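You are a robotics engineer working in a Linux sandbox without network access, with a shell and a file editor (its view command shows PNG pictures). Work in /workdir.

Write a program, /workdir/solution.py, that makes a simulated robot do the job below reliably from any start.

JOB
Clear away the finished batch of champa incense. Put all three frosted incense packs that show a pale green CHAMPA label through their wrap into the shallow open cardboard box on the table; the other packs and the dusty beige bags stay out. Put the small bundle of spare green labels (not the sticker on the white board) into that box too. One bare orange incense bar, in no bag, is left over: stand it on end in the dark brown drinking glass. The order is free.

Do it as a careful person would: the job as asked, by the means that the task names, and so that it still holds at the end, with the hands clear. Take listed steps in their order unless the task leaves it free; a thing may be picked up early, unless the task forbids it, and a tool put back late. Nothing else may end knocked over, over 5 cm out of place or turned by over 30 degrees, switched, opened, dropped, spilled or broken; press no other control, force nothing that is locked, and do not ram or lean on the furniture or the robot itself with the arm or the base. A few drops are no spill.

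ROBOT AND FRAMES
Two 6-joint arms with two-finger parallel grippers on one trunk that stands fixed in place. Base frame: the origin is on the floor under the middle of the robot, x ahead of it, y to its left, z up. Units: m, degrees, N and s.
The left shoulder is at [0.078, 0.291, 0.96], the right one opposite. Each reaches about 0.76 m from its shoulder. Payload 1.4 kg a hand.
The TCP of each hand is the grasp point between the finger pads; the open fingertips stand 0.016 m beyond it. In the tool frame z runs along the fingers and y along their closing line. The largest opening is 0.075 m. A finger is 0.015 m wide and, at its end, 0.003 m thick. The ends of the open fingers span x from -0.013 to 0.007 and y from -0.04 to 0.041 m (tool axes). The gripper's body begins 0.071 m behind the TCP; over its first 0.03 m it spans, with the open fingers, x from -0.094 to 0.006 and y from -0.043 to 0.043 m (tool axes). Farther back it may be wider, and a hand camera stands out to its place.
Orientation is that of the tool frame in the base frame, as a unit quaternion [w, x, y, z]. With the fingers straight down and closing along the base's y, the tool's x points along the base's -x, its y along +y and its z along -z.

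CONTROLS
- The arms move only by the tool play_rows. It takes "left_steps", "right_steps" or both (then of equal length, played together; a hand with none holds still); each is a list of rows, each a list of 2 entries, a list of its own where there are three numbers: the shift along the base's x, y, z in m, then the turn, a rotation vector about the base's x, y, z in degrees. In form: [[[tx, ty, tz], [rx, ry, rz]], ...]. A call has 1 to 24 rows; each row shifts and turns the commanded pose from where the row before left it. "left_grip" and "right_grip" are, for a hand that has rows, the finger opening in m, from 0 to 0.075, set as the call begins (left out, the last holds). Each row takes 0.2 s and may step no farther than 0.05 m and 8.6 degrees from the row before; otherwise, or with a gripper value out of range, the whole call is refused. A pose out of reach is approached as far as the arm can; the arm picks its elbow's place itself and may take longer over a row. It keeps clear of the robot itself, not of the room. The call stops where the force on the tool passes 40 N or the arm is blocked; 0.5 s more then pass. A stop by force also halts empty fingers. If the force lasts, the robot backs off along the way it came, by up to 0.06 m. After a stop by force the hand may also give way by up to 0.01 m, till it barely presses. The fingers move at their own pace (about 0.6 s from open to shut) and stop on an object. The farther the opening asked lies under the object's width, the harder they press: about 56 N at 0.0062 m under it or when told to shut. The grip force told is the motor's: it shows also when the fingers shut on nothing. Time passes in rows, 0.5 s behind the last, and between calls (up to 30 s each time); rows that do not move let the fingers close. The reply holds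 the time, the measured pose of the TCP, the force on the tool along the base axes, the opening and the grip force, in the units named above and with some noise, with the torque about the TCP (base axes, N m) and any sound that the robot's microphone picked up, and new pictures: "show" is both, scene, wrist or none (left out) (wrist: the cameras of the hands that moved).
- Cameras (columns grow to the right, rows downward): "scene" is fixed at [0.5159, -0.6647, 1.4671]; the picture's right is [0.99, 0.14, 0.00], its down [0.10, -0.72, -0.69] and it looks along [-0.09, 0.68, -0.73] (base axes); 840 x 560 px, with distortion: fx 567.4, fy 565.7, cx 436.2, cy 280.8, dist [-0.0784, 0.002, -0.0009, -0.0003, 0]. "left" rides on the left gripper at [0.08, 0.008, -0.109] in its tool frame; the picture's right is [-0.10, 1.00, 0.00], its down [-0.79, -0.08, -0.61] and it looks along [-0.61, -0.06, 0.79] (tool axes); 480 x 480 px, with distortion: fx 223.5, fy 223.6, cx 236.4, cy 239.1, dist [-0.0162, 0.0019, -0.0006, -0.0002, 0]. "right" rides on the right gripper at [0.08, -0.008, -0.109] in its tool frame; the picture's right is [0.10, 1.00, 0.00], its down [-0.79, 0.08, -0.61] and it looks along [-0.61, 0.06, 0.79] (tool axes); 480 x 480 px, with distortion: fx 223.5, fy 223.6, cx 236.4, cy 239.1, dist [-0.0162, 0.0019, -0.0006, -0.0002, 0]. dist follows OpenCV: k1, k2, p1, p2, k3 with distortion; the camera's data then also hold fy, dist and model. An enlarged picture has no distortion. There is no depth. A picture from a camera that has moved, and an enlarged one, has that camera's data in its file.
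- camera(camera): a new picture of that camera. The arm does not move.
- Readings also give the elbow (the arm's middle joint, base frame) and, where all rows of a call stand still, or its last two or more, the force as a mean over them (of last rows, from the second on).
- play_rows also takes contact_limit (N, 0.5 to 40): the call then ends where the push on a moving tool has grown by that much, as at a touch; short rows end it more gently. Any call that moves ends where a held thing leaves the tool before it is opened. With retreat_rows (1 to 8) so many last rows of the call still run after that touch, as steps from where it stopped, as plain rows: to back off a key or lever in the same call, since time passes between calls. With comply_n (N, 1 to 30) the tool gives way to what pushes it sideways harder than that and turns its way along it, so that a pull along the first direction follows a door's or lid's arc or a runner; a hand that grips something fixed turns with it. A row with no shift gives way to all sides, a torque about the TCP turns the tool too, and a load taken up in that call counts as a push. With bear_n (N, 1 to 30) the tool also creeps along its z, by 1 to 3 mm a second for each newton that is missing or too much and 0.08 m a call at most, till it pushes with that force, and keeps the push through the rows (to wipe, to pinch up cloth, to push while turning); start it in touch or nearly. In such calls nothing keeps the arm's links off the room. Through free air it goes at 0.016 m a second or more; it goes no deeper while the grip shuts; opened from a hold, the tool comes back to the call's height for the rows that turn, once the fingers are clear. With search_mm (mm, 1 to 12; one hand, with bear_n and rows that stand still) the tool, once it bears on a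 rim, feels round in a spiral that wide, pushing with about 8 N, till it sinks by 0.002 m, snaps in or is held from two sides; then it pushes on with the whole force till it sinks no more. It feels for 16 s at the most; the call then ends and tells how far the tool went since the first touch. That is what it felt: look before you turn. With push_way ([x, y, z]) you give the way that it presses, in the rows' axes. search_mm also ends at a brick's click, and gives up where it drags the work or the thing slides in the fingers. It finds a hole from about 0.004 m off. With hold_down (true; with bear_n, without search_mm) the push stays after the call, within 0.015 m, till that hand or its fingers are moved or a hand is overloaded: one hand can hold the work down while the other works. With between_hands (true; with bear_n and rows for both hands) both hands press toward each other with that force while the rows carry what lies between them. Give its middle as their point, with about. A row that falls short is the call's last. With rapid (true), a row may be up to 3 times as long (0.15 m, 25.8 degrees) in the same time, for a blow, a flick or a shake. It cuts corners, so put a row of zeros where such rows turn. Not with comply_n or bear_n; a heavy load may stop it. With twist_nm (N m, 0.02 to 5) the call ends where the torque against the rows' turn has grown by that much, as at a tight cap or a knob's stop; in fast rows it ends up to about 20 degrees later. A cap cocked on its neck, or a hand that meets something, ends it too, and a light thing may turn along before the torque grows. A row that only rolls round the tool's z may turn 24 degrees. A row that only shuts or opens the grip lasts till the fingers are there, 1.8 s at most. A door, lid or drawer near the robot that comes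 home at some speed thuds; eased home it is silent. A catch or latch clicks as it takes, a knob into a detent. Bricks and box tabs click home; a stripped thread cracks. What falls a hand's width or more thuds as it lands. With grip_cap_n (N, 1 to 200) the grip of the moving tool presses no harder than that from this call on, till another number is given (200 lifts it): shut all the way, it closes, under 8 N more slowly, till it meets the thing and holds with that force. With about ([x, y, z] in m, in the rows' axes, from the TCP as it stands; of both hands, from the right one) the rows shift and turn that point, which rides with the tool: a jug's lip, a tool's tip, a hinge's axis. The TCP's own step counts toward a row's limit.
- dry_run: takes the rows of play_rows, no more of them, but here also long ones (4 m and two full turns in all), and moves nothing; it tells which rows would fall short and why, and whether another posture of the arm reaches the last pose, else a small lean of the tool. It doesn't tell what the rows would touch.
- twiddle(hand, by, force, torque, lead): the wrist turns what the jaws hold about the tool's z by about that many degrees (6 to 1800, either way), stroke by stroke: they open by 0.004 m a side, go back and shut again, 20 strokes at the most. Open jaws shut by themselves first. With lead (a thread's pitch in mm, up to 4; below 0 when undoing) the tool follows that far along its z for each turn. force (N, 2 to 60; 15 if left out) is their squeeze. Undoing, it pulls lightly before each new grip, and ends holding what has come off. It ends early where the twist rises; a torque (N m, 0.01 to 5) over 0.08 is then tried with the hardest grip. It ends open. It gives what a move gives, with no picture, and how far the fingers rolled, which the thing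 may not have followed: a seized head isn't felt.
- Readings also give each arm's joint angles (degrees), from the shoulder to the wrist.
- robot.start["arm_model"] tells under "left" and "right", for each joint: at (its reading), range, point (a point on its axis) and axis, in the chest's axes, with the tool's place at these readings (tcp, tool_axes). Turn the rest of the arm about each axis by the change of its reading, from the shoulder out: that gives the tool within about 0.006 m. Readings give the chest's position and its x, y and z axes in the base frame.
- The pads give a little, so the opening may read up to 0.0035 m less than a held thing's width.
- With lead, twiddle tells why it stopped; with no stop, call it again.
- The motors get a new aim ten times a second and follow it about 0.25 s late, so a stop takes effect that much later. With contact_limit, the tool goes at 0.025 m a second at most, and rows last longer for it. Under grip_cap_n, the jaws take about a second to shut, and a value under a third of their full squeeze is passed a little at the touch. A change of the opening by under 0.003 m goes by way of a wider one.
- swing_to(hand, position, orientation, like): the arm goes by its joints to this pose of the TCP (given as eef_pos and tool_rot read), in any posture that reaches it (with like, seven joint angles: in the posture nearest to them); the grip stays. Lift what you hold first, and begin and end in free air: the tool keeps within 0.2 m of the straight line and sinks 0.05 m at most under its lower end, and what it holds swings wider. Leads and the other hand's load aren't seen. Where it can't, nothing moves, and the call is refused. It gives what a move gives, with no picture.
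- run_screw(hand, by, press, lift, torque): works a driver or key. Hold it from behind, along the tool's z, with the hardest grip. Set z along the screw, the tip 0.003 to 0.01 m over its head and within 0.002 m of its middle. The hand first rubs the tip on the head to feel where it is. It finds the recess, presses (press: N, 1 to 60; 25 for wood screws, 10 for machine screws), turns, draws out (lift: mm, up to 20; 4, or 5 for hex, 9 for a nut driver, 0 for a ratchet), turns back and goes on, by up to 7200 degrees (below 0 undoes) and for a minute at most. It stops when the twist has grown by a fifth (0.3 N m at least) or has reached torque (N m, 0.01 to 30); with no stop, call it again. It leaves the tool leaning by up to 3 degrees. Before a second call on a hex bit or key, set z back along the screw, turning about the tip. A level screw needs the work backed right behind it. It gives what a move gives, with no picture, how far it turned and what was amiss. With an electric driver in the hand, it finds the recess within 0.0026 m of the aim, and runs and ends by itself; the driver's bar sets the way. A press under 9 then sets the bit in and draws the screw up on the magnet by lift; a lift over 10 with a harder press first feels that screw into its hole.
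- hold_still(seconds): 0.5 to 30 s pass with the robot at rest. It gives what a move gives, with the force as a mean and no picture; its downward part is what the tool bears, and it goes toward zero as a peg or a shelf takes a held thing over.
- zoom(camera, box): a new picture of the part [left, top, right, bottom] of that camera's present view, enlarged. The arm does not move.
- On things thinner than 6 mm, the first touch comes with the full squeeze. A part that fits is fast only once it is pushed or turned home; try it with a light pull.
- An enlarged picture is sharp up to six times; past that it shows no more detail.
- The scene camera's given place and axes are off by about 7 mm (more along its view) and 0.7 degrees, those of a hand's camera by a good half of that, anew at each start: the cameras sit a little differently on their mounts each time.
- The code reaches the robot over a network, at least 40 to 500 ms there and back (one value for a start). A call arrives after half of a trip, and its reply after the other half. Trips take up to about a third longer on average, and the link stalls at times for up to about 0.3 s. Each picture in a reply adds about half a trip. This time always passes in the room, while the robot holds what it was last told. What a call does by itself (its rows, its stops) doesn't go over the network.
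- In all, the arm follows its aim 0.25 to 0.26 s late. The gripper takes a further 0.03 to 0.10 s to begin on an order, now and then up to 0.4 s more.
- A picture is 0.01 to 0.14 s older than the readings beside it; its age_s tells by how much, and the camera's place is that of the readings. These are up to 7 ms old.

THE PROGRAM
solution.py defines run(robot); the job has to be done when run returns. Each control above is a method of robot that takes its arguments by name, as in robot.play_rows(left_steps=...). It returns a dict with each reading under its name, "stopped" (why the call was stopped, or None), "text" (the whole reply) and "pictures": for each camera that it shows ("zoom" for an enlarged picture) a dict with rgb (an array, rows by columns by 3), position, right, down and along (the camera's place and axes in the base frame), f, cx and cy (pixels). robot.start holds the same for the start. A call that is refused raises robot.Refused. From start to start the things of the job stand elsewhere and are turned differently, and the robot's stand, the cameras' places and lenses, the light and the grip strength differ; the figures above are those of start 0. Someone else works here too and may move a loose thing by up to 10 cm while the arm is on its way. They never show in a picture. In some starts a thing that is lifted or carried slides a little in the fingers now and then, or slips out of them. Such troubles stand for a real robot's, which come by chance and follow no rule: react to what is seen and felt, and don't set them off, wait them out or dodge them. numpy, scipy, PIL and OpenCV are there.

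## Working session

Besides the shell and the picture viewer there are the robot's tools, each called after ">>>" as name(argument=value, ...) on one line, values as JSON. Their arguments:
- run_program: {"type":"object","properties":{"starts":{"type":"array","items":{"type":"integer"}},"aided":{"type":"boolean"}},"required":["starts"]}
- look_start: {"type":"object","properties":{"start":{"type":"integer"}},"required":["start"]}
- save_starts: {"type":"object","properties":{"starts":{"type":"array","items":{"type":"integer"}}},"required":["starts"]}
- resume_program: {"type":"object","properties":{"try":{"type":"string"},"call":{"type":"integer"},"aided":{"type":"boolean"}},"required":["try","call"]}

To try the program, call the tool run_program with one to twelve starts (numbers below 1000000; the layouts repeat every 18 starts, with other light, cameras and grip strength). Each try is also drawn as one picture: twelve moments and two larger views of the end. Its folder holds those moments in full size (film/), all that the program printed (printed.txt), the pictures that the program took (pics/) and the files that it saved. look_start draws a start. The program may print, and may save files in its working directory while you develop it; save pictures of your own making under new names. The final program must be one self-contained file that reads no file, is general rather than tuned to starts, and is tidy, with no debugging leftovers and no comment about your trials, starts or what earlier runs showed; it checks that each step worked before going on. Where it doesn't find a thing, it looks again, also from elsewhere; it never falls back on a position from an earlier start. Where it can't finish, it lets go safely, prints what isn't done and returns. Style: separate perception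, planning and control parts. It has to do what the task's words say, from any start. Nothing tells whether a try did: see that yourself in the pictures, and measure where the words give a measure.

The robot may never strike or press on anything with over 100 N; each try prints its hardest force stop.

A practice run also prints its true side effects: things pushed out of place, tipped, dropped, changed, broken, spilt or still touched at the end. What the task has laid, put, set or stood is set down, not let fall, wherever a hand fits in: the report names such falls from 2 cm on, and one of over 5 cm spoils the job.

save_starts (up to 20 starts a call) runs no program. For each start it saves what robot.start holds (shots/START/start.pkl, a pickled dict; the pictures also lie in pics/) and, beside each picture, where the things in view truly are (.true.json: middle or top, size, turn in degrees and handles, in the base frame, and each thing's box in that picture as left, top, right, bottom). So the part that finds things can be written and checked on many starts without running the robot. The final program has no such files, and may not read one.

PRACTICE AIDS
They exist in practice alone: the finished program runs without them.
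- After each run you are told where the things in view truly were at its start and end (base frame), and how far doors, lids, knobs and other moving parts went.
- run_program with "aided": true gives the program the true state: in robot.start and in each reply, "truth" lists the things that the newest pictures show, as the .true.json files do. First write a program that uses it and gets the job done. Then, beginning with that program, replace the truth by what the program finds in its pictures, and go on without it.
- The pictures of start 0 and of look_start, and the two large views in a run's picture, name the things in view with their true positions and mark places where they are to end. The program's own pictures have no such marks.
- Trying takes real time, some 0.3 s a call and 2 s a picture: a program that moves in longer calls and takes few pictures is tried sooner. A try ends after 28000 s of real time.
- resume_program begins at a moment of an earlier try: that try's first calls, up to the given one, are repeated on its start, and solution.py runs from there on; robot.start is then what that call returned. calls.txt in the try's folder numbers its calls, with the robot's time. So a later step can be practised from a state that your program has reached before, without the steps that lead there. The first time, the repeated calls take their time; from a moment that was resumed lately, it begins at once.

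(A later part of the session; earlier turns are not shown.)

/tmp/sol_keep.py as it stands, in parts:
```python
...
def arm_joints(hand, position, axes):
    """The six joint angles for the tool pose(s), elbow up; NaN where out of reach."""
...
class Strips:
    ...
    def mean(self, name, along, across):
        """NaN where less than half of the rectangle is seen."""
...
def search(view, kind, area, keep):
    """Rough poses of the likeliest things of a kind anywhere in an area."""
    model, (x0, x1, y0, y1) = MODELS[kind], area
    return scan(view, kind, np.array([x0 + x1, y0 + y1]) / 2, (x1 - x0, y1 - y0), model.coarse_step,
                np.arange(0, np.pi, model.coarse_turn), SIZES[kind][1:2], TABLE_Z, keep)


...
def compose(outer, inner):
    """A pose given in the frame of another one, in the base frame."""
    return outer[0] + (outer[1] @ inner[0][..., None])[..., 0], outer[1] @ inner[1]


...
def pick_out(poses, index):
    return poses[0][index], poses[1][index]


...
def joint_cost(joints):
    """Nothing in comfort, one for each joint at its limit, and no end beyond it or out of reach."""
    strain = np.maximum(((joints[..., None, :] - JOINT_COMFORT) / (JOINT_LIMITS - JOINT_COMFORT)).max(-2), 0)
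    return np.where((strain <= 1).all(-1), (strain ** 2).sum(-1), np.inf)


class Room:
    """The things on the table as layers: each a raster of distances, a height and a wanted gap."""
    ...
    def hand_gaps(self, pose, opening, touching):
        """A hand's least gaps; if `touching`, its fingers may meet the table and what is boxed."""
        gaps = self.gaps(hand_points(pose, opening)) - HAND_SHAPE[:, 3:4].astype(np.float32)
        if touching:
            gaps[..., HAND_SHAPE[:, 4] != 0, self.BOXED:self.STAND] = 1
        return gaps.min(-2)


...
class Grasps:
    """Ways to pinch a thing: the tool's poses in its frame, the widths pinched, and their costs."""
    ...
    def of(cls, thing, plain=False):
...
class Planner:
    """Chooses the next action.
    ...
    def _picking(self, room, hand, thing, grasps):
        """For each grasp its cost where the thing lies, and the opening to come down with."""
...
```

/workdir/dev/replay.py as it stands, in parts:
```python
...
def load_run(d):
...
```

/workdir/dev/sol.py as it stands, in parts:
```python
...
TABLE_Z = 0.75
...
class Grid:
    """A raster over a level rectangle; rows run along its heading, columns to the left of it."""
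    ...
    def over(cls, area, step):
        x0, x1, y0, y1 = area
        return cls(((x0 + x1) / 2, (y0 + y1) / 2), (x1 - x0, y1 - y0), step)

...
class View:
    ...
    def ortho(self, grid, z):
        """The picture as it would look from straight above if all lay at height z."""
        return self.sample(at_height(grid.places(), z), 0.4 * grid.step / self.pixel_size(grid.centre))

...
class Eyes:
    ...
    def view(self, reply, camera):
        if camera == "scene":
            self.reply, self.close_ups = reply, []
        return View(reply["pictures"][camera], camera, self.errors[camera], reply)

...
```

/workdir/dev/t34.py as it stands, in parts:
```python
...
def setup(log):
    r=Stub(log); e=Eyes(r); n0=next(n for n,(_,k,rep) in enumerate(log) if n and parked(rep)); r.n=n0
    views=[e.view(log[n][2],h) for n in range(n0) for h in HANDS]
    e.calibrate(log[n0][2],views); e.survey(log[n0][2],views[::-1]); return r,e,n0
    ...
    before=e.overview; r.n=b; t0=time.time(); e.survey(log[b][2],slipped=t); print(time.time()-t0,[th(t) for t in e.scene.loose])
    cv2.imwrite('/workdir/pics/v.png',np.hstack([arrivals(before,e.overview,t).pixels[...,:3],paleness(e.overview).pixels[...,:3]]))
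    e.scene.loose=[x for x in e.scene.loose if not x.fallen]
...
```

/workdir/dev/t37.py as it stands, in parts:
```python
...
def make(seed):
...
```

View /workdir/runs/014_start93/film.png

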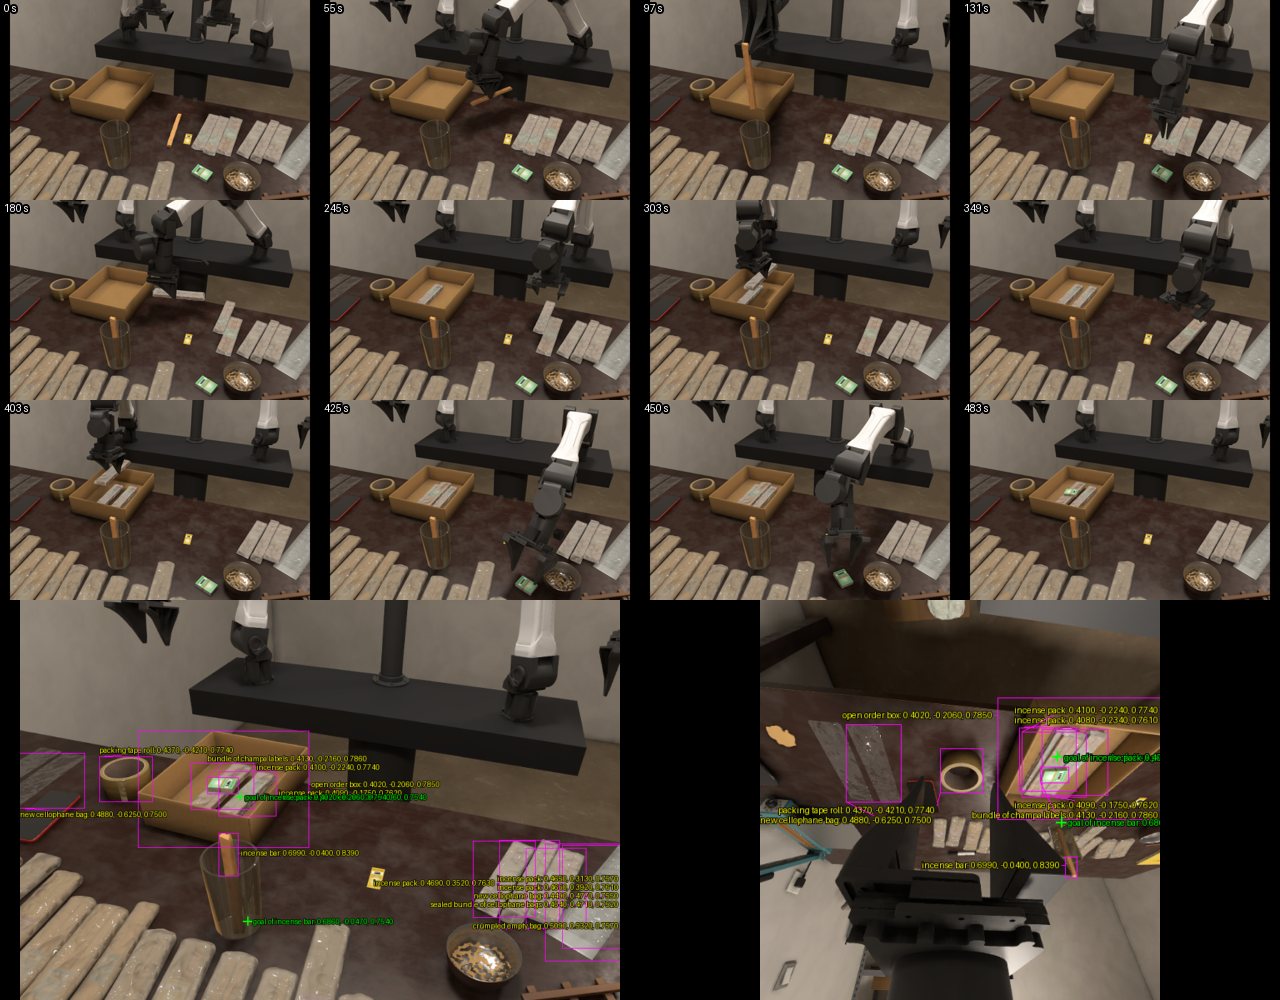

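```bash
cd /workdir/dev; grep '^survey' ../runs/014_start93/trace.txt | grep -o 'bundle.*' | cut -c1-40 | uniq; sed -n '/#148 /,/#158 /p' ../runs/014_start93/trace.txt | grep -v '^find_h\|^surv' | cut -c1-150; cat > v4.py <<'E'
from t37 import *
for seed in (13,22,40,51,49,15,47):
    s,err=make(seed); s.misses=[]; t=s.loose[-1]; s.loose=[t]; s.bar_stands=True
    P=Planner(s,err,[]); room=Room(s,t); G=Grasps.of(t); h='left'
    c,o=P._picking(room,h,t,G); print(seed,th(t)[:26],'bowl',[(b.centre*1000).round() for b in s.bowls if b.centre[1]>0])
    for k in np.argsort(c)[:2]:
        pose=compose(t.frame,pick_out(G.poses,k)); g=room.hand_gaps(pose,o[k],True)
        lack=np.minimum((np.maximum(room.WANTED-g,0)/(room.WANTED-room.COSTLY))**3,room.MOST)
        print('  %.1f open %.0f w %.0f'%(c[k],o[k]*1000,G.widths[k]*1000),'pitch',np.degrees(np.arcsin(-pose[1][2,0])).round(),'own %.1f'%G.costs[k],{n:(round(float(a)*1000),round(float(b),1)) for n,a,b in zip('flat clut bowl box glass post edge boxed table stand'.split(),g,lack) if b>0.05},'joint %.1f'%joint_cost(arm_joints(h,*pose)-err[h]),np.degrees(arm_joints(h,*pose)-err[h]))
E
python v4.py
```

```text
bundle [653. 181.] 71 s0.85
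bundle [653. 181.] 71 s0.85 | bar [414. 
bundle [653. 181.] 71 s0.85
bundle [688. 200.] 67 s0.84
bundle [688. 200.] 67 s0.84 | pack [391.
bundle [688. 200.] 67 s0.84 | pack [385.
bundle [688. 200.] 67 s0.84 | pack [407.
bundle [688. 200.] 67 s0.84 | pack [477.
bundle [688. 200.] 67 s0.84 | pack [474.
bundle [688. 200.] 67 s0.84 | pack [379.
bundle [688. 200.] 67 s0.84
bundle [669. 187.] 41 s0.86
   #148 right rows 9 wall 26/2612 t 416.5 p [ 244. -441. 1003.] F [ 2. -1.  1.] w 0.0535  
covers_box_floor 0.8828736806264896
next_action ==== put bundle [688. 200.] 67 s0.84 left pitch 42 at [688. 200. 765.] open 64 to [ 349. -173.  797.] cost 13.4
   #149 left rows 15 wall 40/2654 t 422.4 p [687. 197. 842.] F [-9.  1. -1.] w 0.0638  
locate n 28 shift [-2. -3. -4.] own [0.3, 0.3, 0.1, 0.1, 0.1, -0.2]
   #150 left rows 3 wall 13/2668 t 424.8 p [693. 196. 808.] F [10. -1.  0.] w 0.0638  
confirm bundle [698. 198.] 67 s0.84 | wrist: bundle [698. 198.] 67 s0.71 like 0.78 0.90
   #151 left rows 2 wall 5/2673 t 426.3 p [702. 195. 802.] F [-10.   1.   1.] w 0.0638  
   #152 left rows 5 wall 17/2690 t 428.3 p [696. 194. 777.] F [-11.   1.   0.] w 0.0638 stopped in row 4 (left hand): the force on the tool changed by
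   #153 left rows 3 wall 9/2699 t 429.7 p [702. 193. 781.] F [ 0. -1. -0.] w 0.0638 stopped in row 2 (left hand): the force on the tool changed by as 
   #154 left rows 3 wall 16/2715 t 431.6 p [705. 192. 769.] F [-4.  0.  3.] w 0.0638  
touch_down height -3.8 off [ 4. -2. -4.]
   #155 left rows 1 wall 2/2717 t 432.9 p [707. 192. 768.] F [-8. -0.  2.] w 0.0  
   #156 left rows 1 wall 2/2719 t 435.1 p [707. 189. 770.] F [ 5. -1.  0.] w 0.0632  
note !!!! the fingers have not closed on it
   #157 left rows 4 wall 12/2732 t 436.7 p [708. 190. 871.] F [-1. -0.  0.] w 0.0632  
   #158 left rows 16 wall 41/2773 t 441.0 p [ 243.  444. 1014.] F [4. 1. 2.] w 0.0632  
13 bundle [695. 157.] 62 s0.9 bowl [array([656., 238.])]
  10.6 open 75 w 51 pitch 48.0 own 1.5 {'clut': (3, 0.2), 'bowl': (1, 5.0), 'table': (4, 3.4)} joint 0.1 [  8.  74.  46.  13.  67. -23.]
  11.3 open 67 w 51 pitch 42.0 own 0.9 {'bowl': (-5, 9.5)} joint 0.2 [11. 73. 45. 18. 83. -9.]
22 bundle [727. 161.] 269 s0. bowl [array([656., 237.])]
  18.6 open 69 w 53 pitch 48.0 own 2.4 {'clut': (-7, 4.0), 'bowl': (-3, 8.0), 'table': (4, 3.4)} joint 0.2 [10. 74. 44. 11. 82. -4.]
  21.6 open 75 w 53 pitch 51.0 own 2.0 {'clut': (-11, 4.0), 'bowl': (-1, 6.1), 'table': (-4, 9.2)} joint 0.1 [10. 74. 47.  5. 82. -4.]
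40 bundle [694. 129.] -118 s0 bowl [array([649., 232.])]
  8.5 open 61 w 51 pitch 45.0 own 0.9 {'clut': (2, 0.6), 'bowl': (1, 5.1), 'table': (12, 0.8)} joint 0.0 [14. 71. 52. 11. 85. -4.]
  8.8 open 75 w 48 pitch 45.0 own 0.7 {'clut': (-2, 3.4), 'bowl': (3, 3.7), 'table': (12, 0.8)} joint 0.0 [ 12.  72.  49.  14.  77. -11.]
51 bundle [718. 182.] -22 s0. bowl [array([658., 280.])]
  7.7 open 47 w 37 pitch 45.0 own 1.4 {'bowl': (3, 3.8), 'table': (12, 0.8)} joint 0.3 [ 8. 76. 43. 19. 86. -2.]
  8.4 open 49 w 39 pitch 45.0 own 2.3 {'bowl': (4, 3.5), 'table': (12, 0.8)} joint 0.4 [ 9. 77. 42. 20. 94.  5.]
49 bundle [681. 186.] 134 s0. bowl [array([665., 286.])]
  7.4 open 47 w 37 pitch 42.0 own 1.4 {'clut': (2, 0.7), 'bowl': (3, 3.7)} joint 0.1 [  8.  72.  46.  23.  73. -23.]
  7.7 open 75 w 53 pitch 45.0 own 2.3 {'clut': (-10, 4.0), 'bowl': (16, 0.3), 'table': (12, 0.8)} joint 0.0 [ 18.  71.  49.  24. 121.  33.]
15 bundle [689. 141.] -204 s0 bowl [array([656., 238.])]
  7.1 open 53 w 37 pitch 45.0 own 1.4 {'clut': (5, 0.1), 'bowl': (3, 3.9), 'table': (12, 0.8)} joint 0.2 [ 11.  74.  45.  16.  73. -19.]
  7.2 open 49 w 39 pitch 42.0 own 1.7 {'bowl': (3, 4.0)} joint 0.1 [15. 72. 46. 17. 95.  4.]
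47 bundle [592. 147.] 77 s0.8 bowl [array([614., 227.])]
  6.5 open 71 w 39 pitch 42.0 own 2.2 {'bowl': (4, 3.5)} joint 0.1 [  9.  71.  47.  53.  51. -75.]
  7.6 open 63 w 53 pitch 42.0 own 2.2 {'bowl': (2, 4.3)} joint 0.0 [ 20.  50.  93.   0. 108.  17.]
```

```bash
cd /workdir/dev; cat > v5.py <<'E'
import re,glob,numpy as np
R=[]
for fn in sorted(glob.glob('/workdir/runs/01[2-9]_*/trace.txt')):
    cur=None
    for line in open(fn):
        m=re.match(r'next_action ==== (\w+) (\w+) \[\s*(-?\d+)\.\s+(-?\d+)\.\] (-?\d+).* (left|right) pitch (-?\d+)',line)
        if m: cur=m
        m=re.search(r'wrist: \w+ \[\s*(-?\d+)\.\s+(-?\d+)\.\] (-?\d+)',line)
        if m and cur and ' F ' not in cur[0]: R.append((cur[2],int(cur[7]),int(m[1])-int(cur[3]),int(m[2])-int(cur[4]),(int(m[3])-int(cur[5])+90)%180-90,fn[-14:-10]))
for k in ('bundle','pack','bar'):
    for lo,hi in((-30,5),(5,20),(20,34),(34,60)):
        a=np.array([r[2:5] for r in R if r[0]==k and lo<=r[1]<hi])
        if len(a): print(k,lo,hi,len(a),'mean',a.mean(0).round(1),'sd',a.std(0).round(1), a.tolist() if k=='bundle' and lo>=20 else '')
E
python v5.py; ls ../runs/014_start93/pics | grep -n 'scene.png' | sed -n 8,16p; sed -n '/#37 /,/#46 /p' ../runs/014_start93/trace.txt | grep '#' | cut -c1-110
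```

```text
bundle -30 5 6 mean [0.2 0.5 2. ] sd [1.2 1.9 5.9] 
bundle 20 34 9 mean [ 4.8 -0.7  1.7] sd [0.9 2.1 3.7] [[5, 2, 0], [5, -2, 0], [7, -4, -4], [4, -3, 0], [5, 1, 4], [4, 2, 8], [4, -2, 0], [4, 0, 7], [5, 0, 0]]
bundle 34 60 24 mean [ 7.4 -0.4  0.9] sd [5.4 3.4 2. ] [[5, -4, 0], [3, -10, 3], [16, 4, 0], [5, -4, 0], [4, 1, 4], [10, 4, 0], [4, -1, 0], [16, 2, -4], [8, 2, 0], [2, -7, 0], [9, 4, 0], [9, -2, 0], [10, -1, 4], [0, 0, 0], [5, 2, 0], [1, 0, 4], [3, -3, 0], [5, 1, 0], [10, -2, 0], [6, 4, 4], [8, -1, 0], [7, 0, 3], [25, 1, 0], [6, 0, 4]]
pack -30 5 90 mean [ 0.5 -0.4 -0.1] sd [3.9 3.3 0.8] 
pack 5 20 48 mean [ 4.  -0.8 -0.1] sd [8.3 3.7 1.3] 
pack 20 34 33 mean [ 1.3 -1.2 -0.1] sd [7.9 2.9 1. ] 
pack 34 60 4 mean [ 0.8 -0.5  0. ] sd [1.5 1.8 0.7] 
bar -30 5 41 mean [-1.7  0.2 -0.2] sd [3.5 2.1 0.8] 
bar 5 20 9 mean [ 3.6 -0.8 -0.6] sd [1.9 1.  0.7] 
50:027_scene.png
54:033_scene.png
58:035_scene.png
62:042_scene.png
68:044_scene.png
72:045_scene.png
74:052_scene.png
86:057_scene.png
90:058_scene.png
   #37 right rows 18 wall 37/674 t 117.3 p [ 247. -439. 1002.] F [ 1. -1.  1.] w 0.0434  
   #39 left rows 14 wall 41/732 t 130.7 p [600. 175. 853.] F [-8.  2.  0.] w 0.0089  
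   #40 left rows 4 wall 12/745 t 133.2 p [607. 175. 818.] F [0. 1. 2.] w 0.0089  
   #41 left rows 2 wall 3/748 t 135.0 p [607. 176. 818.] F [-1.  1.  1.] w 0.0089  
   #42 left rows 6 wall 6/754 t 136.2 p [606. 175. 814.] F [ 0. -0. -0.] w 0.0089 stopped in row 1 (left hand)
   #43 left rows 6 wall 38/792 t 139.6 p [605. 182. 768.] F [-0. -1.  6.] w 0.0089  
   #44 left rows 9 wall 23/815 t 142.2 p [480. 195. 768.] F [ 4. -0. -1.] w 0.0089  
   #45 left rows 3 wall 9/824 t 143.5 p [477. 196. 848.] F [ 0.  0. -2.] w 0.0089  
   #46 left rows 11 wall 28/853 t 146.9 p [ 247.  448. 1012.] F [0. 0. 0.] w 0.0089  
```

```bash
cd /workdir/dev; cat > v1.py <<'E'
from sol import *
from replay import *
from t34 import setup
log=load_run('014_start93'); r,e,n0=setup(log)
g=Grid.over((0.52,0.76,0.08,0.32),0.001)
ims=[]
for n,c in [(37,'scene'),(39,'scene'),(40,'scene'),(40,'left'),(46,'scene')]:
    v=e.view(log[n][2],c); rgb,seen=v.ortho(g,TABLE_Z+0.007); im=np.clip(255*(rgb/255)**0.7,0,255).astype(np.uint8)[::-1,::-1,::-1].copy()
    cv2.putText(im,f'{n} {c}',(5,15),0,0.5,(0,255,0)); ims.append(im)
cv2.imwrite('/workdir/pics/v.png',np.hstack(ims))
E
python v1.py
```

```text
(no output)
```

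View /workdir/pics/v.png

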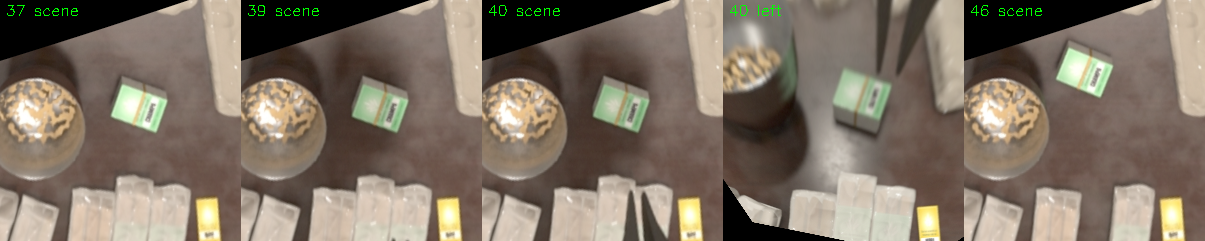

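```bash
cd /workdir; wc -l src/*; cat src/50_control.py
```

```text
    20 src/00_head.py
   143 src/10_geometry.py
   287 src/20_views.py
   569 src/30_things.py
   250 src/35_survey.py
   425 src/40_planning.py
   107 src/50_control.py
   288 src/60_job.py
  2089 total
# ======================================================================================
# Control
# ======================================================================================

class Trouble(Exception):
    """A step has not worked out."""


class Body:
    """Moves the arms along paths of true joint angles and minds what they have been told."""

    ROW_SHIFT, ROW_TURN, MOST_ROWS = 0.046, 8 * DEG, 24
    STILL = [[0.0, 0.0, 0.0], [0.0, 0.0, 0.0]]
    SAG = 0.012                              # how far a soft arm stays behind when it turns to rise
    # Newtons that count as a touch in each attempt, and the height up to which that is believed.
    TOUCHES = ((9, 0.003), (15, 0.007), (22, 0.01), (22, 0.01))

    def __init__(self, robot):
        self.robot, self.reply = robot, robot.start
        self.aims = {hand: read_pose(robot.start, hand) for hand in HANDS}
        self.offsets = {hand: np.zeros(6) for hand in HANDS}       # true joint angles less their readings

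    def joints(self, hand):
        return arm_joints(hand, *read_pose(self.reply, hand)) + self.offsets[hand]

    def pose(self, hand):
        return arm_pose(hand, self.joints(hand))

    def width(self, hand):
        return self.reply[hand + "_grip_width"]

    def follow(self, paths, grips=None, show="none", pace=1.0):
        """Play a path for one hand or for both; the hands come to rest before a picture."""
        rows = {hand: self._rows(hand, path, pace) for hand, path in paths.items()}
        count = max(map(len, rows.values())) + (1 if show == "none" else 2)
        calls = np.array_split(np.arange(count), -(-count // self.MOST_ROWS))
        for part in calls:
            steps = {hand: [own[k] if k < len(own) else self.STILL for k in part] for hand, own in rows.items()}
            if self._play(steps, grips or {}, show=show if part is calls[-1] else "none"):
                raise Trouble(self.reply["stopped"].split(";")[0])
        return self.reply

    def move(self, hand, pose, **options):
        return self.follow({hand: straight(hand, self.pose(hand), pose)}, **options)

    def grip(self, hand, opening):
        self._play({hand: [self.STILL]}, {hand: opening})
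        return self.width(hand)

    def rise(self, hand, height):
        """Go straight up, as far as the arm reaches."""
        start = self.pose(hand)
        path = straight(hand, start, raised(start, height + self.SAG))
        reached = np.isfinite(path).all(1).cumprod().sum()
        if reached > 1:
            self.follow({hand: path[:reached]})

    def touch_down(self, hand, pose, beyond):
        """Feel down to a pose, and at most so far beyond it; tells how far above it the hand has stopped.

        Friction keeps the joints behind their command, so that lag is measured and made up for.
        It can also feign a touch, so after an early one the hand tries again more firmly.
        """
        height = self.pose(hand)[0][2] - pose[0][2]
        self.move(hand, raised(pose, height - 0.012))
        lag = arm_joints(hand, *self.aims[hand]) - arm_joints(hand, *read_pose(self.reply, hand))
        for force, believed in self.TOUCHES:
            start = raised(pose, self.pose(hand)[0][2] - pose[0][2])
            rows = self._rows(hand, straight(hand, start, raised(pose, -beyond)) + lag, 0.25)
            touched = self._play({hand: rows[:self.MOST_ROWS]}, {}, contact_limit=force)
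            height = self.pose(hand)[0][2] - pose[0][2]
            if not touched or height < believed:
                break
        return height

    def _rows(self, hand, path, pace):
        joints = np.vstack([arm_joints(hand, *self.aims[hand]), path[1:] - self.offsets[hand]])
        if not np.isfinite(joints).all():
            raise Trouble("a pose is out of reach")
        position, axes = arm_pose(hand, joints)
        effort = np.maximum(np.linalg.norm(np.diff(position, axis=0), axis=1) / self.ROW_SHIFT,
                            Rotation.from_matrix(axes[1:] @ axes[:-1].transpose(0, 2, 1)).magnitude() / self.ROW_TURN)
        progress = np.r_[0, np.cumsum(effort / pace + 1e-9)]
        marks = np.linspace(0, progress[-1], int(np.ceil(progress[-1])) + 1)
        position, axes = arm_pose(hand, np.array([np.interp(marks, progress, angles) for angles in joints.T]).T)
        return [[(position[k + 1] - position[k]).tolist(), (turn_between(axes[k], axes[k + 1]) / DEG).tolist()]
                for k in range(len(marks) - 1)]

    def _play(self, steps, grips, **options):
        """Play rows; tells whether the call was stopped."""
        options.update({hand + "_steps": rows for hand, rows in steps.items()})
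        options.update({hand + "_grip": float(opening) for hand, opening in grips.items()})
        try:
            self.reply = self.robot.play_rows(**options)
        except self.robot.Refused as refusal:
            raise Trouble(f"a move was refused ({refusal})") from refusal
        for hand, rows in steps.items():
            for shift, rotation in rows:
                position, axes = self.aims[hand]
                self.aims[hand] = position + shift, turn(np.array(rotation) * DEG) @ axes
            if self.reply["stopped"] or any(key.startswith(hand + " hand out of reach") for key in self.reply):
                self.aims[hand] = read_pose(self.reply, hand)
        if "left the tool" in (self.reply["stopped"] or ""):
            raise Trouble("it has slipped from the fingers")
        return bool(self.reply["stopped"])
```

```bash
cd /workdir; cat src/60_job.py
```

```text
# ======================================================================================
# The job
# ======================================================================================

class Job:
    """Looks, does the best next action, and looks again, until all is done."""

    MOST_ACTIONS, MOST_SETBACKS = 36, 12
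    PARK = (0.24, 0.44, 1.0)                 # the left hand's; the right one's is opposite
    # The tools' forward lean and their places for the pictures that the cameras are calibrated by.
    FIRST_LOOKS = ((0.0, {"left": (0.43, 0.16, 0.94), "right": (0.35, -0.2, 0.96)}),
                   (20 * DEG, {"left": (0.46, 0.34, 0.95), "right": (0.46, -0.03, 0.95)}))
    LOOKOUTS = ((0.45, 0.1), (0.42, -0.2), (0.62, -0.05), (0.55, 0.25), (0.3, 0.0), (0.55, -0.35))
    LAST_LOOK = 0.03                         # how high over its grasp a hand takes its last picture
    GRIP_WIDTHS = {"bar": (LEAST_GRIP, 0.02), "pack": (0.026, 0.048), "bundle": (0.026, 0.054)}

    def __init__(self, robot):
        self.eyes = Eyes(robot)
        self.body = Body(robot)
        self.setbacks = []
        self.aim = None                      # the hand and the pose that the present step is about
        self.unconfirmed = []
        self.held = None                     # the action whose thing is in a hand
        self.placed = None                   # the thing that has just been let go where it belongs

    @property
    def scene(self):
        return self.eyes.scene

    def work(self):
        self.get_bearings()
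        lookouts = list(self.LOOKOUTS)
        for _ in range(self.MOST_ACTIONS):
            if not self.undone() or len(self.setbacks) >= self.MOST_SETBACKS:
                return
            action = self.planner().next_action() if self.scene.box and self.scene.glass else None
            if action:
                self.attempt(action)
                lookouts = list(self.LOOKOUTS)
            elif lookouts:
                self.scene.loose = [thing for thing in self.scene.loose if thing.view.camera != "scene"]
                self.look_at(lookouts.pop(0))
            else:
                return

    def undone(self):
        return [kind for kind in COUNTS if self.scene is None or self.scene.to_do(kind)]

    def planner(self):
        return Planner(self.scene, self.eyes.errors, self.setbacks)

    def note(self, trouble):
        print(f"Another try is needed: {trouble}.")
        self.setbacks.append(self.aim)

    # ---- looking ----

    def get_bearings(self):
        """Calibrate the cameras against each other and take stock of the table."""
        views = [self.eyes.view(self.body.reply, hand) for hand in HANDS]
        for pitch, places in self.FIRST_LOOKS:
            reply = self.move_both({h: (np.array(places[h]), tool_axes(0.0, pitch)) for h in HANDS}, "wrist")
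            views += [self.eyes.view(reply, hand) for hand in HANDS]
        reply = self.move_both({hand: self.park_pose(hand) for hand in HANDS}, "scene")
        self.eyes.calibrate(reply, views)
        self.eyes.survey(reply, views[::-1])

    def look_at(self, place):
        """Take stock again, with a hand's picture of a place besides."""
        hand, pose = self.planner().lookout(np.asarray(place))
        view = self.eyes.located(self.travel(hand, pose, MAX_OPENING, "wrist"), hand)
        self.eyes.survey(self.park(hand), [view])

    def locate_hand(self, reply, hand):
        view = self.eyes.located(reply, hand, held_points(self.held) if self.held else None)
        self.body.offsets[hand] = view.error
        return view

    def holders_moved(self, view):
        before = self.scene.box, self.scene.glass
        self.eyes.find_holders([view])
        return any(np.abs(old.corners() - new.corners()).max() > 0.012
                   for old, new in zip(before, (self.scene.box, self.scene.glass)))

    # ---- moving ----

    def move_both(self, poses, show):
        """Take both hands, high over everything, to their poses."""
        return self.body.follow({hand: between(self.body.joints(hand), arm_joints(hand, *pose), 30)
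                                 for hand, pose in poses.items()}, show=show)

    def travel(self, hand, pose, opening, show):
        """Go through the air to a pose; the fingers go to the opening, if one is given."""
        self.body.offsets[hand] = self.eyes.errors[hand]
        room = Room(self.scene, self.held and self.held.thing)
        route = find_route(room, hand, self.body.joints(hand), arm_joints(hand, *pose), self.body.offsets[hand],
                           opening or self.body.width(hand), self.held and held_points(self.held))
        return self.body.follow({hand: route}, {hand: opening} if opening else {}, show)

    def park_pose(self, hand):
        return np.array(self.PARK) * [1, SIDE[hand], 1], tool_axes(0.0, 15 * DEG)

    def park(self, hand):
        try:
            return self.travel(hand, self.park_pose(hand), None, "scene")
        except Trouble:
            self.body.rise(hand, 0.08)
            return self.travel(hand, self.park_pose(hand), None, "scene")

    # ---- actions ----

    def attempt(self, action):
        """Do an action, get the arm out of the way, and see what has come of it."""
        hand, thing = action.hand, action.thing
        self.placed, moved = None, False
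        try:
            pose = self.approach(action)
            (self.push if action.kind == "push" else self.pick)(action, pose)
            moved = True
            if self.held:
                self.carry(hand)
        except Trouble as trouble:
            self.note(trouble)
            self.back_off(hand)
        if moved or thing.view.camera != "scene" or thing in self.scene.misses:
            self.scene.loose.remove(thing)
        reply = self.park(hand)
        if self.placed:
            self.check_placed(self.placed, self.eyes.view(reply, "scene"))
        slipped = thing if self.scene.dropped.get(thing.kind) is thing else None
        self.eyes.survey(reply, slipped=slipped)
        away = self.scene.box.centre - self.scene.viewpoint[:2]
        for distance in (0.14, -0.04):
            if slipped and thing.kind in self.scene.unseen():
                self.look_at(self.scene.box.centre + distance * away / np.linalg.norm(away))

    def approach(self, action):
        """Go close above the thing and look again; gives the tool's pose for where it truly lies."""
        hand, thing = action.hand, action.thing
        pose = compose(thing.frame, action.grasp)
        self.aim = hand, pose
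        reply = self.travel(hand, raised(pose, action.hover), action.opening, "both")
        self.scene.clutter.clear([self.locate_hand(reply, hand)], self.scene.things())
        if self.holders_moved(self.eyes.view(reply, "scene")):
            raise Trouble("the box or the glass has been moved")
        reply = self.body.move(hand, raised(pose, self.LAST_LOOK), show="both")
        close = self.eyes.view(reply, hand)
        close.error = self.body.offsets[hand]
        unmoved = any(np.linalg.norm(thing.centre - centre) < 0.006 for centre in self.unconfirmed)
        found = self.eyes.confirm(thing, close, self.eyes.view(reply, "scene"), unmoved)
        if found is None:
            self.unconfirmed.append(thing.centre)
            raise Trouble("it is not where it was seen")
        return compose(found.frame, action.grasp)

    def push(self, action, start):
        hand = action.hand
        if self.body.touch_down(hand, start, 0.012) > 0.011:
            raise Trouble("the fingers have not got down behind it")
        end = start[0] + action.goal[0] - action.thing.frame[0]
        self.body.move(hand, (at_height(end, self.body.pose(hand)[0][2]), start[1]), pace=0.45)
        self.body.rise(hand, action.hover)

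    def pick(self, action, pose):
        hand, thing = action.hand, action.thing
        least, most = (LEAST_GRIP, 0.056) if thing.fallen else self.GRIP_WIDTHS[thing.kind]
        height = self.body.touch_down(hand, pose, 0.005 if thing.foot > BOX_FLOOR else 0.014)
        if height > 0.013:
            raise Trouble("the fingers have not got down beside it")
        if not least < self.body.grip(hand, 0.0) < most:
            self.body.grip(hand, action.opening)
            if thing.fallen:
                self.scene.misses.append(thing)
            raise Trouble("the fingers have not closed on it")
        self.held = replace(action, grasp=raised(action.grasp, max(height - 0.003, 0.0)))

    def still_holds(self):
        if self.held and self.body.width(self.held.hand) < LEAST_GRIP:
            self.scene.dropped[self.held.thing.kind] = self.held.thing
            self.held = None
        return bool(self.held)

    def check_held(self):
        if not self.still_holds():
            raise Trouble("it has slipped from the fingers")

    def carry(self, hand):
        """Lift the held thing and set it down at its goal."""
        self.body.rise(hand, self.held.hover)
        for _ in range(3):
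            self.check_held()
            action = self.held
            where = "table" if action.kind == "shift" else "glass" if action.thing.kind == "bar" else "box"
            pose = compose(action.goal, action.grasp)
            self.aim = hand, pose
            reply = self.travel(hand, raised(pose, HOVER[where]), None, "both")
            self.check_held()
            whole = self.eyes.view(reply, "scene")
            if not self.holders_moved(whole):
                break
            self.held = self.planner().new_goal(action, (action.kind, "shift")) or action
        else:
            raise Trouble("its place keeps changing")
        if where == "glass":
            pose = self.aim_bar(action, pose, whole)
        else:
            self.locate_hand(reply, hand)
        self.set_down(hand, pose, where)
        if where != "table":
            position, axes = action.goal
            heading = np.arctan2(axes[1, 0], axes[0, 0])
            self.placed = replace(action.thing, centre=position[:2], heading=heading, foot=position[2], tilt=0.0)

    def aim_bar(self, action, pose, view):
        """Bring the hanging bar's foot over the middle of the glass; gives the corrected goal of the tool."""
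        hand, (length, _, height) = action.hand, action.thing.size
        ends = (np.array([(-length, 0, height), (length, 0, height)]) / 2 - action.grasp[0]) @ action.grasp[1]
        ends = ends[np.argsort(ends @ pose[1][2])]
        for above in (0.155, None):
            position, axes = self.body.pose(hand)
            error = self.eyes.bar_foot_error(view, *(position + ends @ axes.T))
            if error is None:
                raise Trouble("its foot is not seen over the glass")
            corrected = pose[0] - error, pose[1]
            if above:
                view = self.eyes.view(self.body.move(hand, raised(corrected, above), show="scene"), "scene")
        return corrected

    def set_down(self, hand, pose, where):
        expected = 0.0 if where == "glass" else self.held.goal[0][2] - TABLE_Z
        height = self.body.touch_down(hand, pose, expected + 0.022)
        self.check_held()
        if expected + height > (0.03 if where == "table" else 0.052):
            raise Trouble("something is in the way where it should go")
        self.let_go(hand, 0.014 if where == "glass" else RELEASE_SLACK)
        self.body.rise(hand, min(HOVER[where], 0.1))

    def let_go(self, hand, slack):
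        self.body.grip(hand, min(self.body.width(hand) + 0.002 + 2 * slack, MAX_OPENING))
        self.held = None

    def back_off(self, hand):
        """After trouble: rise clear of everything, and lay what is still held down on the table."""
        for _ in range(3):
            try:
                position, axes = self.body.pose(hand)
                held = held_points(self.held) if self.still_holds() else [(0, 0, FINGER_TIP)]
                clear = HOVER["glass" if self.held and self.held.thing.kind == "bar" else "box"]
                self.body.rise(hand, max(TABLE_Z + clear - (position + held @ axes.T)[:, 2].min(), 0.0))
                if self.held:
                    spare = self.planner().new_goal(self.held, ("shift", "put")) or self.held
                    self.held = replace(spare, hover=0.0)
                    self.carry(hand)
                return
            except Trouble as trouble:
                if self.held:
                    self.note(trouble)
        self.put_down_here()

    def put_down_here(self):
        """The last resort: lower what is held until it rests on something, and let go."""
        if self.still_holds():
            hand = self.held.hand
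            position, axes = self.body.pose(hand)
            self.body.touch_down(hand, (at_height(position, TABLE_Z + FINGER_TIP), axes), 0.01)
            self.let_go(hand, RELEASE_SLACK)
            self.body.rise(hand, HOVER["box"])

    def check_placed(self, thing, view):
        self.eyes.find_holders([view])
        if thing.kind == "bar":
            self.scene.bar_stands = self.eyes.bar_is_in_glass(view)
            return
        share = covers_box_floor(view, self.scene.box, thing)
        if share is None or share > 0.2:
            self.scene.boxed.append(thing)


def run(robot):
    job = Job(robot)
    try:
        job.work()
    except Exception as trouble:
        print(f"The job cannot go on: {trouble}.")
        with contextlib.suppress(Trouble):
            job.put_down_here()
    for kind in job.undone():
        print(f"Not done: {kind}.")
```

```bash
cd /workdir; cat src/35_survey.py
```

```text
# ======================================================================================
# Perception: keeping track of the whole table
# ======================================================================================

@dataclass
class Scene:
    """What is known of the table."""
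    edge: float
    clutter: Clutter
    viewpoint: np.ndarray
    box: Thing = None
    glass: Thing = None
    bowls: list = field(default_factory=list)
    loose: list = field(default_factory=list)        # things of the job that lie on the table
    boxed: list = field(default_factory=list)        # those that lie in the box
    bar_stands: bool = False
    dropped: dict = field(default_factory=dict)      # for each kind the last thing that has slipped from the fingers
    misses: list = field(default_factory=list)       # outlines of dropped things at which the fingers found nothing

    @property
    def area(self):
        return self.edge + 0.01, 0.8, -0.55, 0.42

    def to_do(self, kind):
        """How many things of a kind are not yet where they belong."""
        done = sum(thing.kind == kind for thing in self.boxed) + (kind == "bar" and self.bar_stands)
        return COUNTS[kind] - done

    def unseen(self):
        """The kinds of things that are needed and have not been found."""
        lost = [kind for kind in COUNTS if sum(thing.kind == kind for thing in self.loose) < self.to_do(kind)]
        return lost + [kind for kind in ("box", "glass") if getattr(self, kind) is None]

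    def things(self):
        return [thing for thing in (self.box, self.glass, *self.bowls, *self.loose) if thing]

    def is_home(self, thing):
        """Whether a pack or the bundle lies in the box, under its rim."""
        box = self.box
        return thing.kind != "bar" and box is not None and box.outside(thing.centre) < 0 and thing.top < box.top

    def out_of_sight(self, places):
        """Whether the box or the glass hides places on the table from the scene camera."""
        holders = [holder for holder in (self.box, self.glass) if holder]
        return screened(at_height(places, TABLE_Z + 0.01), self.viewpoint, holders)

    def unexplained(self, places):
        """Whether places are on the table and nothing is known to lie there."""
        free = (places[..., 0] > self.edge) & (self.out_of_sight(places) | ~self.clutter.taken_at(places))
        return np.all([free] + [thing.outside(places) > 0 for thing in self.bowls + self.loose + self.boxed], 0)

    def ground(self):
        """A function that tells for places how high whatever lies or stands there reaches."""
        grid = self.clutter.grid
        places, within_box = grid.places(), -self.box.outside(grid.places())
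        heights = TABLE_Z + SIZES["pack"][2] * (self.clutter.taken & ~self.out_of_sight(places))
        heights = np.select([within_box > BOX_WALL, within_box > 0], [BOX_FLOOR, self.box.top], heights)
        for thing in self.bowls + self.loose + self.boxed:
            heights = np.maximum(heights, thing.top * (thing.outside(places) < 0))
        return lambda at: ndimage.map_coordinates(heights, np.moveaxis(grid.cell(at), -1, 0), order=0, mode="nearest")


COUNTS = {"bar": 1, "pack": 3, "bundle": 1}


def turned_like(thing, earlier):
    """The same pose, with the one of its two headings that is nearer to the earlier one."""
    return replace(thing, heading=earlier.heading + wrap(thing.heading - earlier.heading, np.pi))


class Eyes:
    """Takes and reads the pictures."""

    def __init__(self, robot):
        self.robot = robot
        self.registration = Registration()
        self.errors = self.registration.errors
        self.scene = self.overview = None
        self.reply, self.close_ups = robot.start, []
        self.freshest = {}                   # for each camera, the highest freshness of a pack so far

    def view(self, reply, camera):
        if camera == "scene":
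            self.reply, self.close_ups = reply, []
        return View(reply["pictures"][camera], camera, self.errors[camera], reply)

    def calibrate(self, reply, hand_views):
        overview = self.view(reply, "scene")
        self.registration.calibrate(overview, hand_views)
        edge = find_table_edge([overview, *hand_views])
        self.scene = Scene(edge, Clutter(edge), overview.pose()[0])

    def located(self, reply, hand, held=None):
        """A hand's picture with its true pose; `held` are tool-frame points of a thing in that hand."""
        view = self.view(reply, hand)
        if held is not None:
            view.hide(view.tool[0] + held @ view.tool[1].T, 20, np.zeros(6))
        self.registration.locate(self.overview, view)
        return view

    def close_up(self, view, points):
        """An enlarged part of the newest scene picture that shows these points."""
        if view.camera != "scene":
            return view
        for close in self.close_ups:
            pixels = close.project(points)
            if (pixels > 0).all() and (pixels < close.pixels.shape[1::-1]).all():
                return close
        pixels, whole = view.project(points), np.array(view.pixels.shape[1::-1])
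        size = whole * np.clip((1.5 * np.ptp(pixels, axis=0) / whole).max(), 0.25, 1)
        corner = np.clip((pixels.min(0) + pixels.max(0) - size) / 2, 0, whole - size)
        zoom = self.robot.zoom(camera="scene", box=[int(v) for v in (*corner, *(corner + size))])
        self.close_ups.append(View(zoom["pictures"]["zoom"], "scene", view.error, self.reply))
        return self.close_ups[-1]

    def survey(self, reply, hand_views=(), slipped=None):
        """Take stock in a scene picture with the arms out of the way, and in hand pictures.

        What looks as it did is kept, and the rest is sought all over the table.
        """
        scene, before, self.overview = self.scene, self.overview, self.view(reply, "scene")
        views = [self.overview, *hand_views]
        self.find_holders(views)
        self._find_bowls(views)
        if slipped:
            self._find_slipped(slipped, arrivals(before, self.overview, slipped))
        alike = {thing: likeness(thing.view, self.overview, thing) if thing.view.camera == "scene" else 1.0
                 for thing in scene.loose}
        scene.loose = [thing for thing, value in alike.items() if value > 0.95]
        doubtful = [thing for thing, value in alike.items() if 0.65 < value <= 0.95]
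        for kind in ("pack", "bar", "bundle"):
            for view in views:
                if kind in scene.unseen():
                    self._add(self._find(view, kind))
        self._add(doubtful)
        for thing, view in itertools.product(scene.dropped.values(), views):
            if thing.kind != "bar" and thing.kind in scene.unseen():
                self._add(self._find_fallen(thing, view, paleness(view), scene.unexplained, 0.45))
        scene.clutter.update(self.overview, hand_views, scene.things())

    def find_holders(self, views):
        """Find the box and the glass; what lies in the box goes with it."""
        scene, area = self.scene, (self.scene.edge, 0.8, -0.45, 0.4)
        old, box, glass = scene.box, None, None
        for view in views:
            box = box or (old and refit(view, old)) or find_box(view, area)
            near = find_rings(view, "glass", around(scene.glass.centre, 0.012), 0.45) if scene.glass else []
            glass = glass or (near[0] if near else find_glass(view, area))
        if old and box:
            box = turned_like(box, old)
            scene.boxed = [replace(t, centre=box.centre + old.local(t.centre) @ box.axes,
                                   heading=t.heading + box.heading - old.heading) for t in scene.boxed]
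        scene.box, scene.glass = box or old, glass or scene.glass

    def _find_bowls(self, views):
        """Find the low round things; the rim and the foot of the glass look like them too."""
        scene = self.scene
        for view in views if scene.glass else ():
            origin = view.pose()[0]
            above = origin[2] - TABLE_Z - np.array([SIZES["bowl"][2], SIZES["glass"][2]])
            mimics = scene.glass.centre, origin[:2] + (scene.glass.centre - origin[:2]) * above[0] / above[1]
            for bowl in find_rings(view, "bowl", scene.area, 0.58):
                others = [b for b in scene.bowls if np.linalg.norm(b.centre - bowl.centre) > 0.13]
                apart = np.linalg.norm(bowl.centre - mimics, axis=1).min() > 0.06
                if apart and (view is self.overview or len(others) == len(scene.bowls) < 2):
                    scene.bowls = others + [bowl]

    def _find_slipped(self, thing, news):
        """Find what has just slipped from the fingers by what is new in the scene picture."""
        scene = self.scene
        if thing.kind == "bar":
            mouth = replace(scene.glass, foot=scene.glass.top - 0.02, size=(0.06, 0.06, 0.06))
            filled = news.pixels[news.covered(block_points(mouth), 1), 0].mean() > 0.05 * 255
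            scene.bar_stands = bool(filled) and self.bar_is_in_glass(self.overview)
        found = self._find_fallen(thing, self.overview, news, lambda places: places[..., 0] > scene.edge, 0.3)
        scene.boxed += filter(scene.is_home, found)
        self._add(found)

    def _find_fallen(self, thing, view, marked, wanted, least):
        found = find_fallen(marked, thing, self.scene.ground(), (self.scene.box, self.scene.glass), wanted)
        return [replace(found, view=view, fallen=True)] if found and found.score > least else []

    def _add(self, things):
        for thing in things:
            if thing.kind in self.scene.unseen() and self._is_new(thing):
                self.scene.loose.append(thing)

    def _is_new(self, thing):
        """Whether this is a thing to fetch and no part of a known one; only what was dropped may lie on that."""
        scene = self.scene
        known = any(other.kind == thing.kind and overlap(thing, other) and thing.foot < other.top - 0.005
                    for other in scene.loose)
        phantom = thing.fallen and sum(overlap(thing, miss) for miss in scene.misses) >= 2
        if known or phantom or scene.is_home(thing):
            return False
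        return thing.kind in scene.dropped or all(
            other.outside(thing.centre) > 0 for other in scene.things() if other is not scene.glass)

    def _find(self, view, kind):
        """The things of a kind that a view shows and that are not yet known, likeliest first."""
        rough = [thing for thing in search(view, kind, self.scene.area, 12)
                 if thing.score > 0.7 * MODELS[kind].least and self._is_new(thing)]
        rough = self._fresh(view, rough)[:5] if kind == "pack" else rough[:2]
        found = [refit(self.close_up(view, block_points(t, 0.025)), self._settled(t)) for t in rough]
        found = distinct([replace(t, view=view) for t in found if t and t.score > MODELS[kind].sure])
        return sorted(found, key=lambda t: t.foot)

    def _settled(self, thing):
        box = self.scene.box
        return replace(thing, foot=BOX_FLOOR if box and box.outside(thing.centre) < 0 else TABLE_Z)

    def _fresh(self, view, packs):
        """Those that are not dusty bags with a greenish stain, in this view or in the scene camera's."""
        values = [pack_freshness(view, pack) for pack in packs]
        best = max([self.freshest.get(view.camera, -1)] + [v for v, p in zip(values, packs) if p.score > 0.5])
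        self.freshest[view.camera] = best
        return [pack for pack, value in zip(packs, values) if value > best - 0.15 and (
            view is self.overview or self.scene.out_of_sight(pack.spine()).any()
            or pack_freshness(self.overview, pack) > self.freshest.get("scene", -1) - 0.15)]

    def confirm(self, thing, close, whole, unmoved):
        """The exact pose of a thing that a hand hovers over, or None if it is no longer there.

        If it is known to be `unmoved`, a large difference is the hand's own and is made up for.
        """
        found = refit(close, thing, 0.03)
        if found and found.score > 0.6 * thing.score:
            along, across = thing.local(found.centre)
            clear = found.score > 0.9 * thing.score and not thing.fallen
            if abs(along) < 0.016 and abs(across) < 0.012 or clear and unmoved:
                share = 1.0 if thing.kind == "bundle" else 0.5
                swing = np.clip(wrap(found.heading - thing.heading, np.pi), -5 * DEG, 5 * DEG)
                return replace(thing, centre=thing.centre + [share * along, across] @ thing.axes,
                               heading=thing.heading + swing)
            if clear:
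                return None
        alike = max(likeness(thing.view, close, thing, 0.006), likeness(thing.view, whole, thing) - 0.2)
        return thing if unmoved or alike > 0.45 else None

    def bar_foot_error(self, view, foot, top):
        """The true place of a hanging bar's foot less the expected one, or None if it is not seen."""
        points = np.array([foot, top])[:, None] + 0.045 * np.vstack([np.eye(3), -np.eye(3)])
        shift, score = find_bar_foot(self.close_up(view, points.reshape(-1, 3)), foot, top)
        return shift if score > 0.3 else None

    def bar_is_in_glass(self, view):
        tall = replace(self.scene.glass, size=(0.1, 0.1, 0.18))
        return bar_in_glass(self.close_up(view, block_points(tall)), self.scene.glass) > 0.3
```

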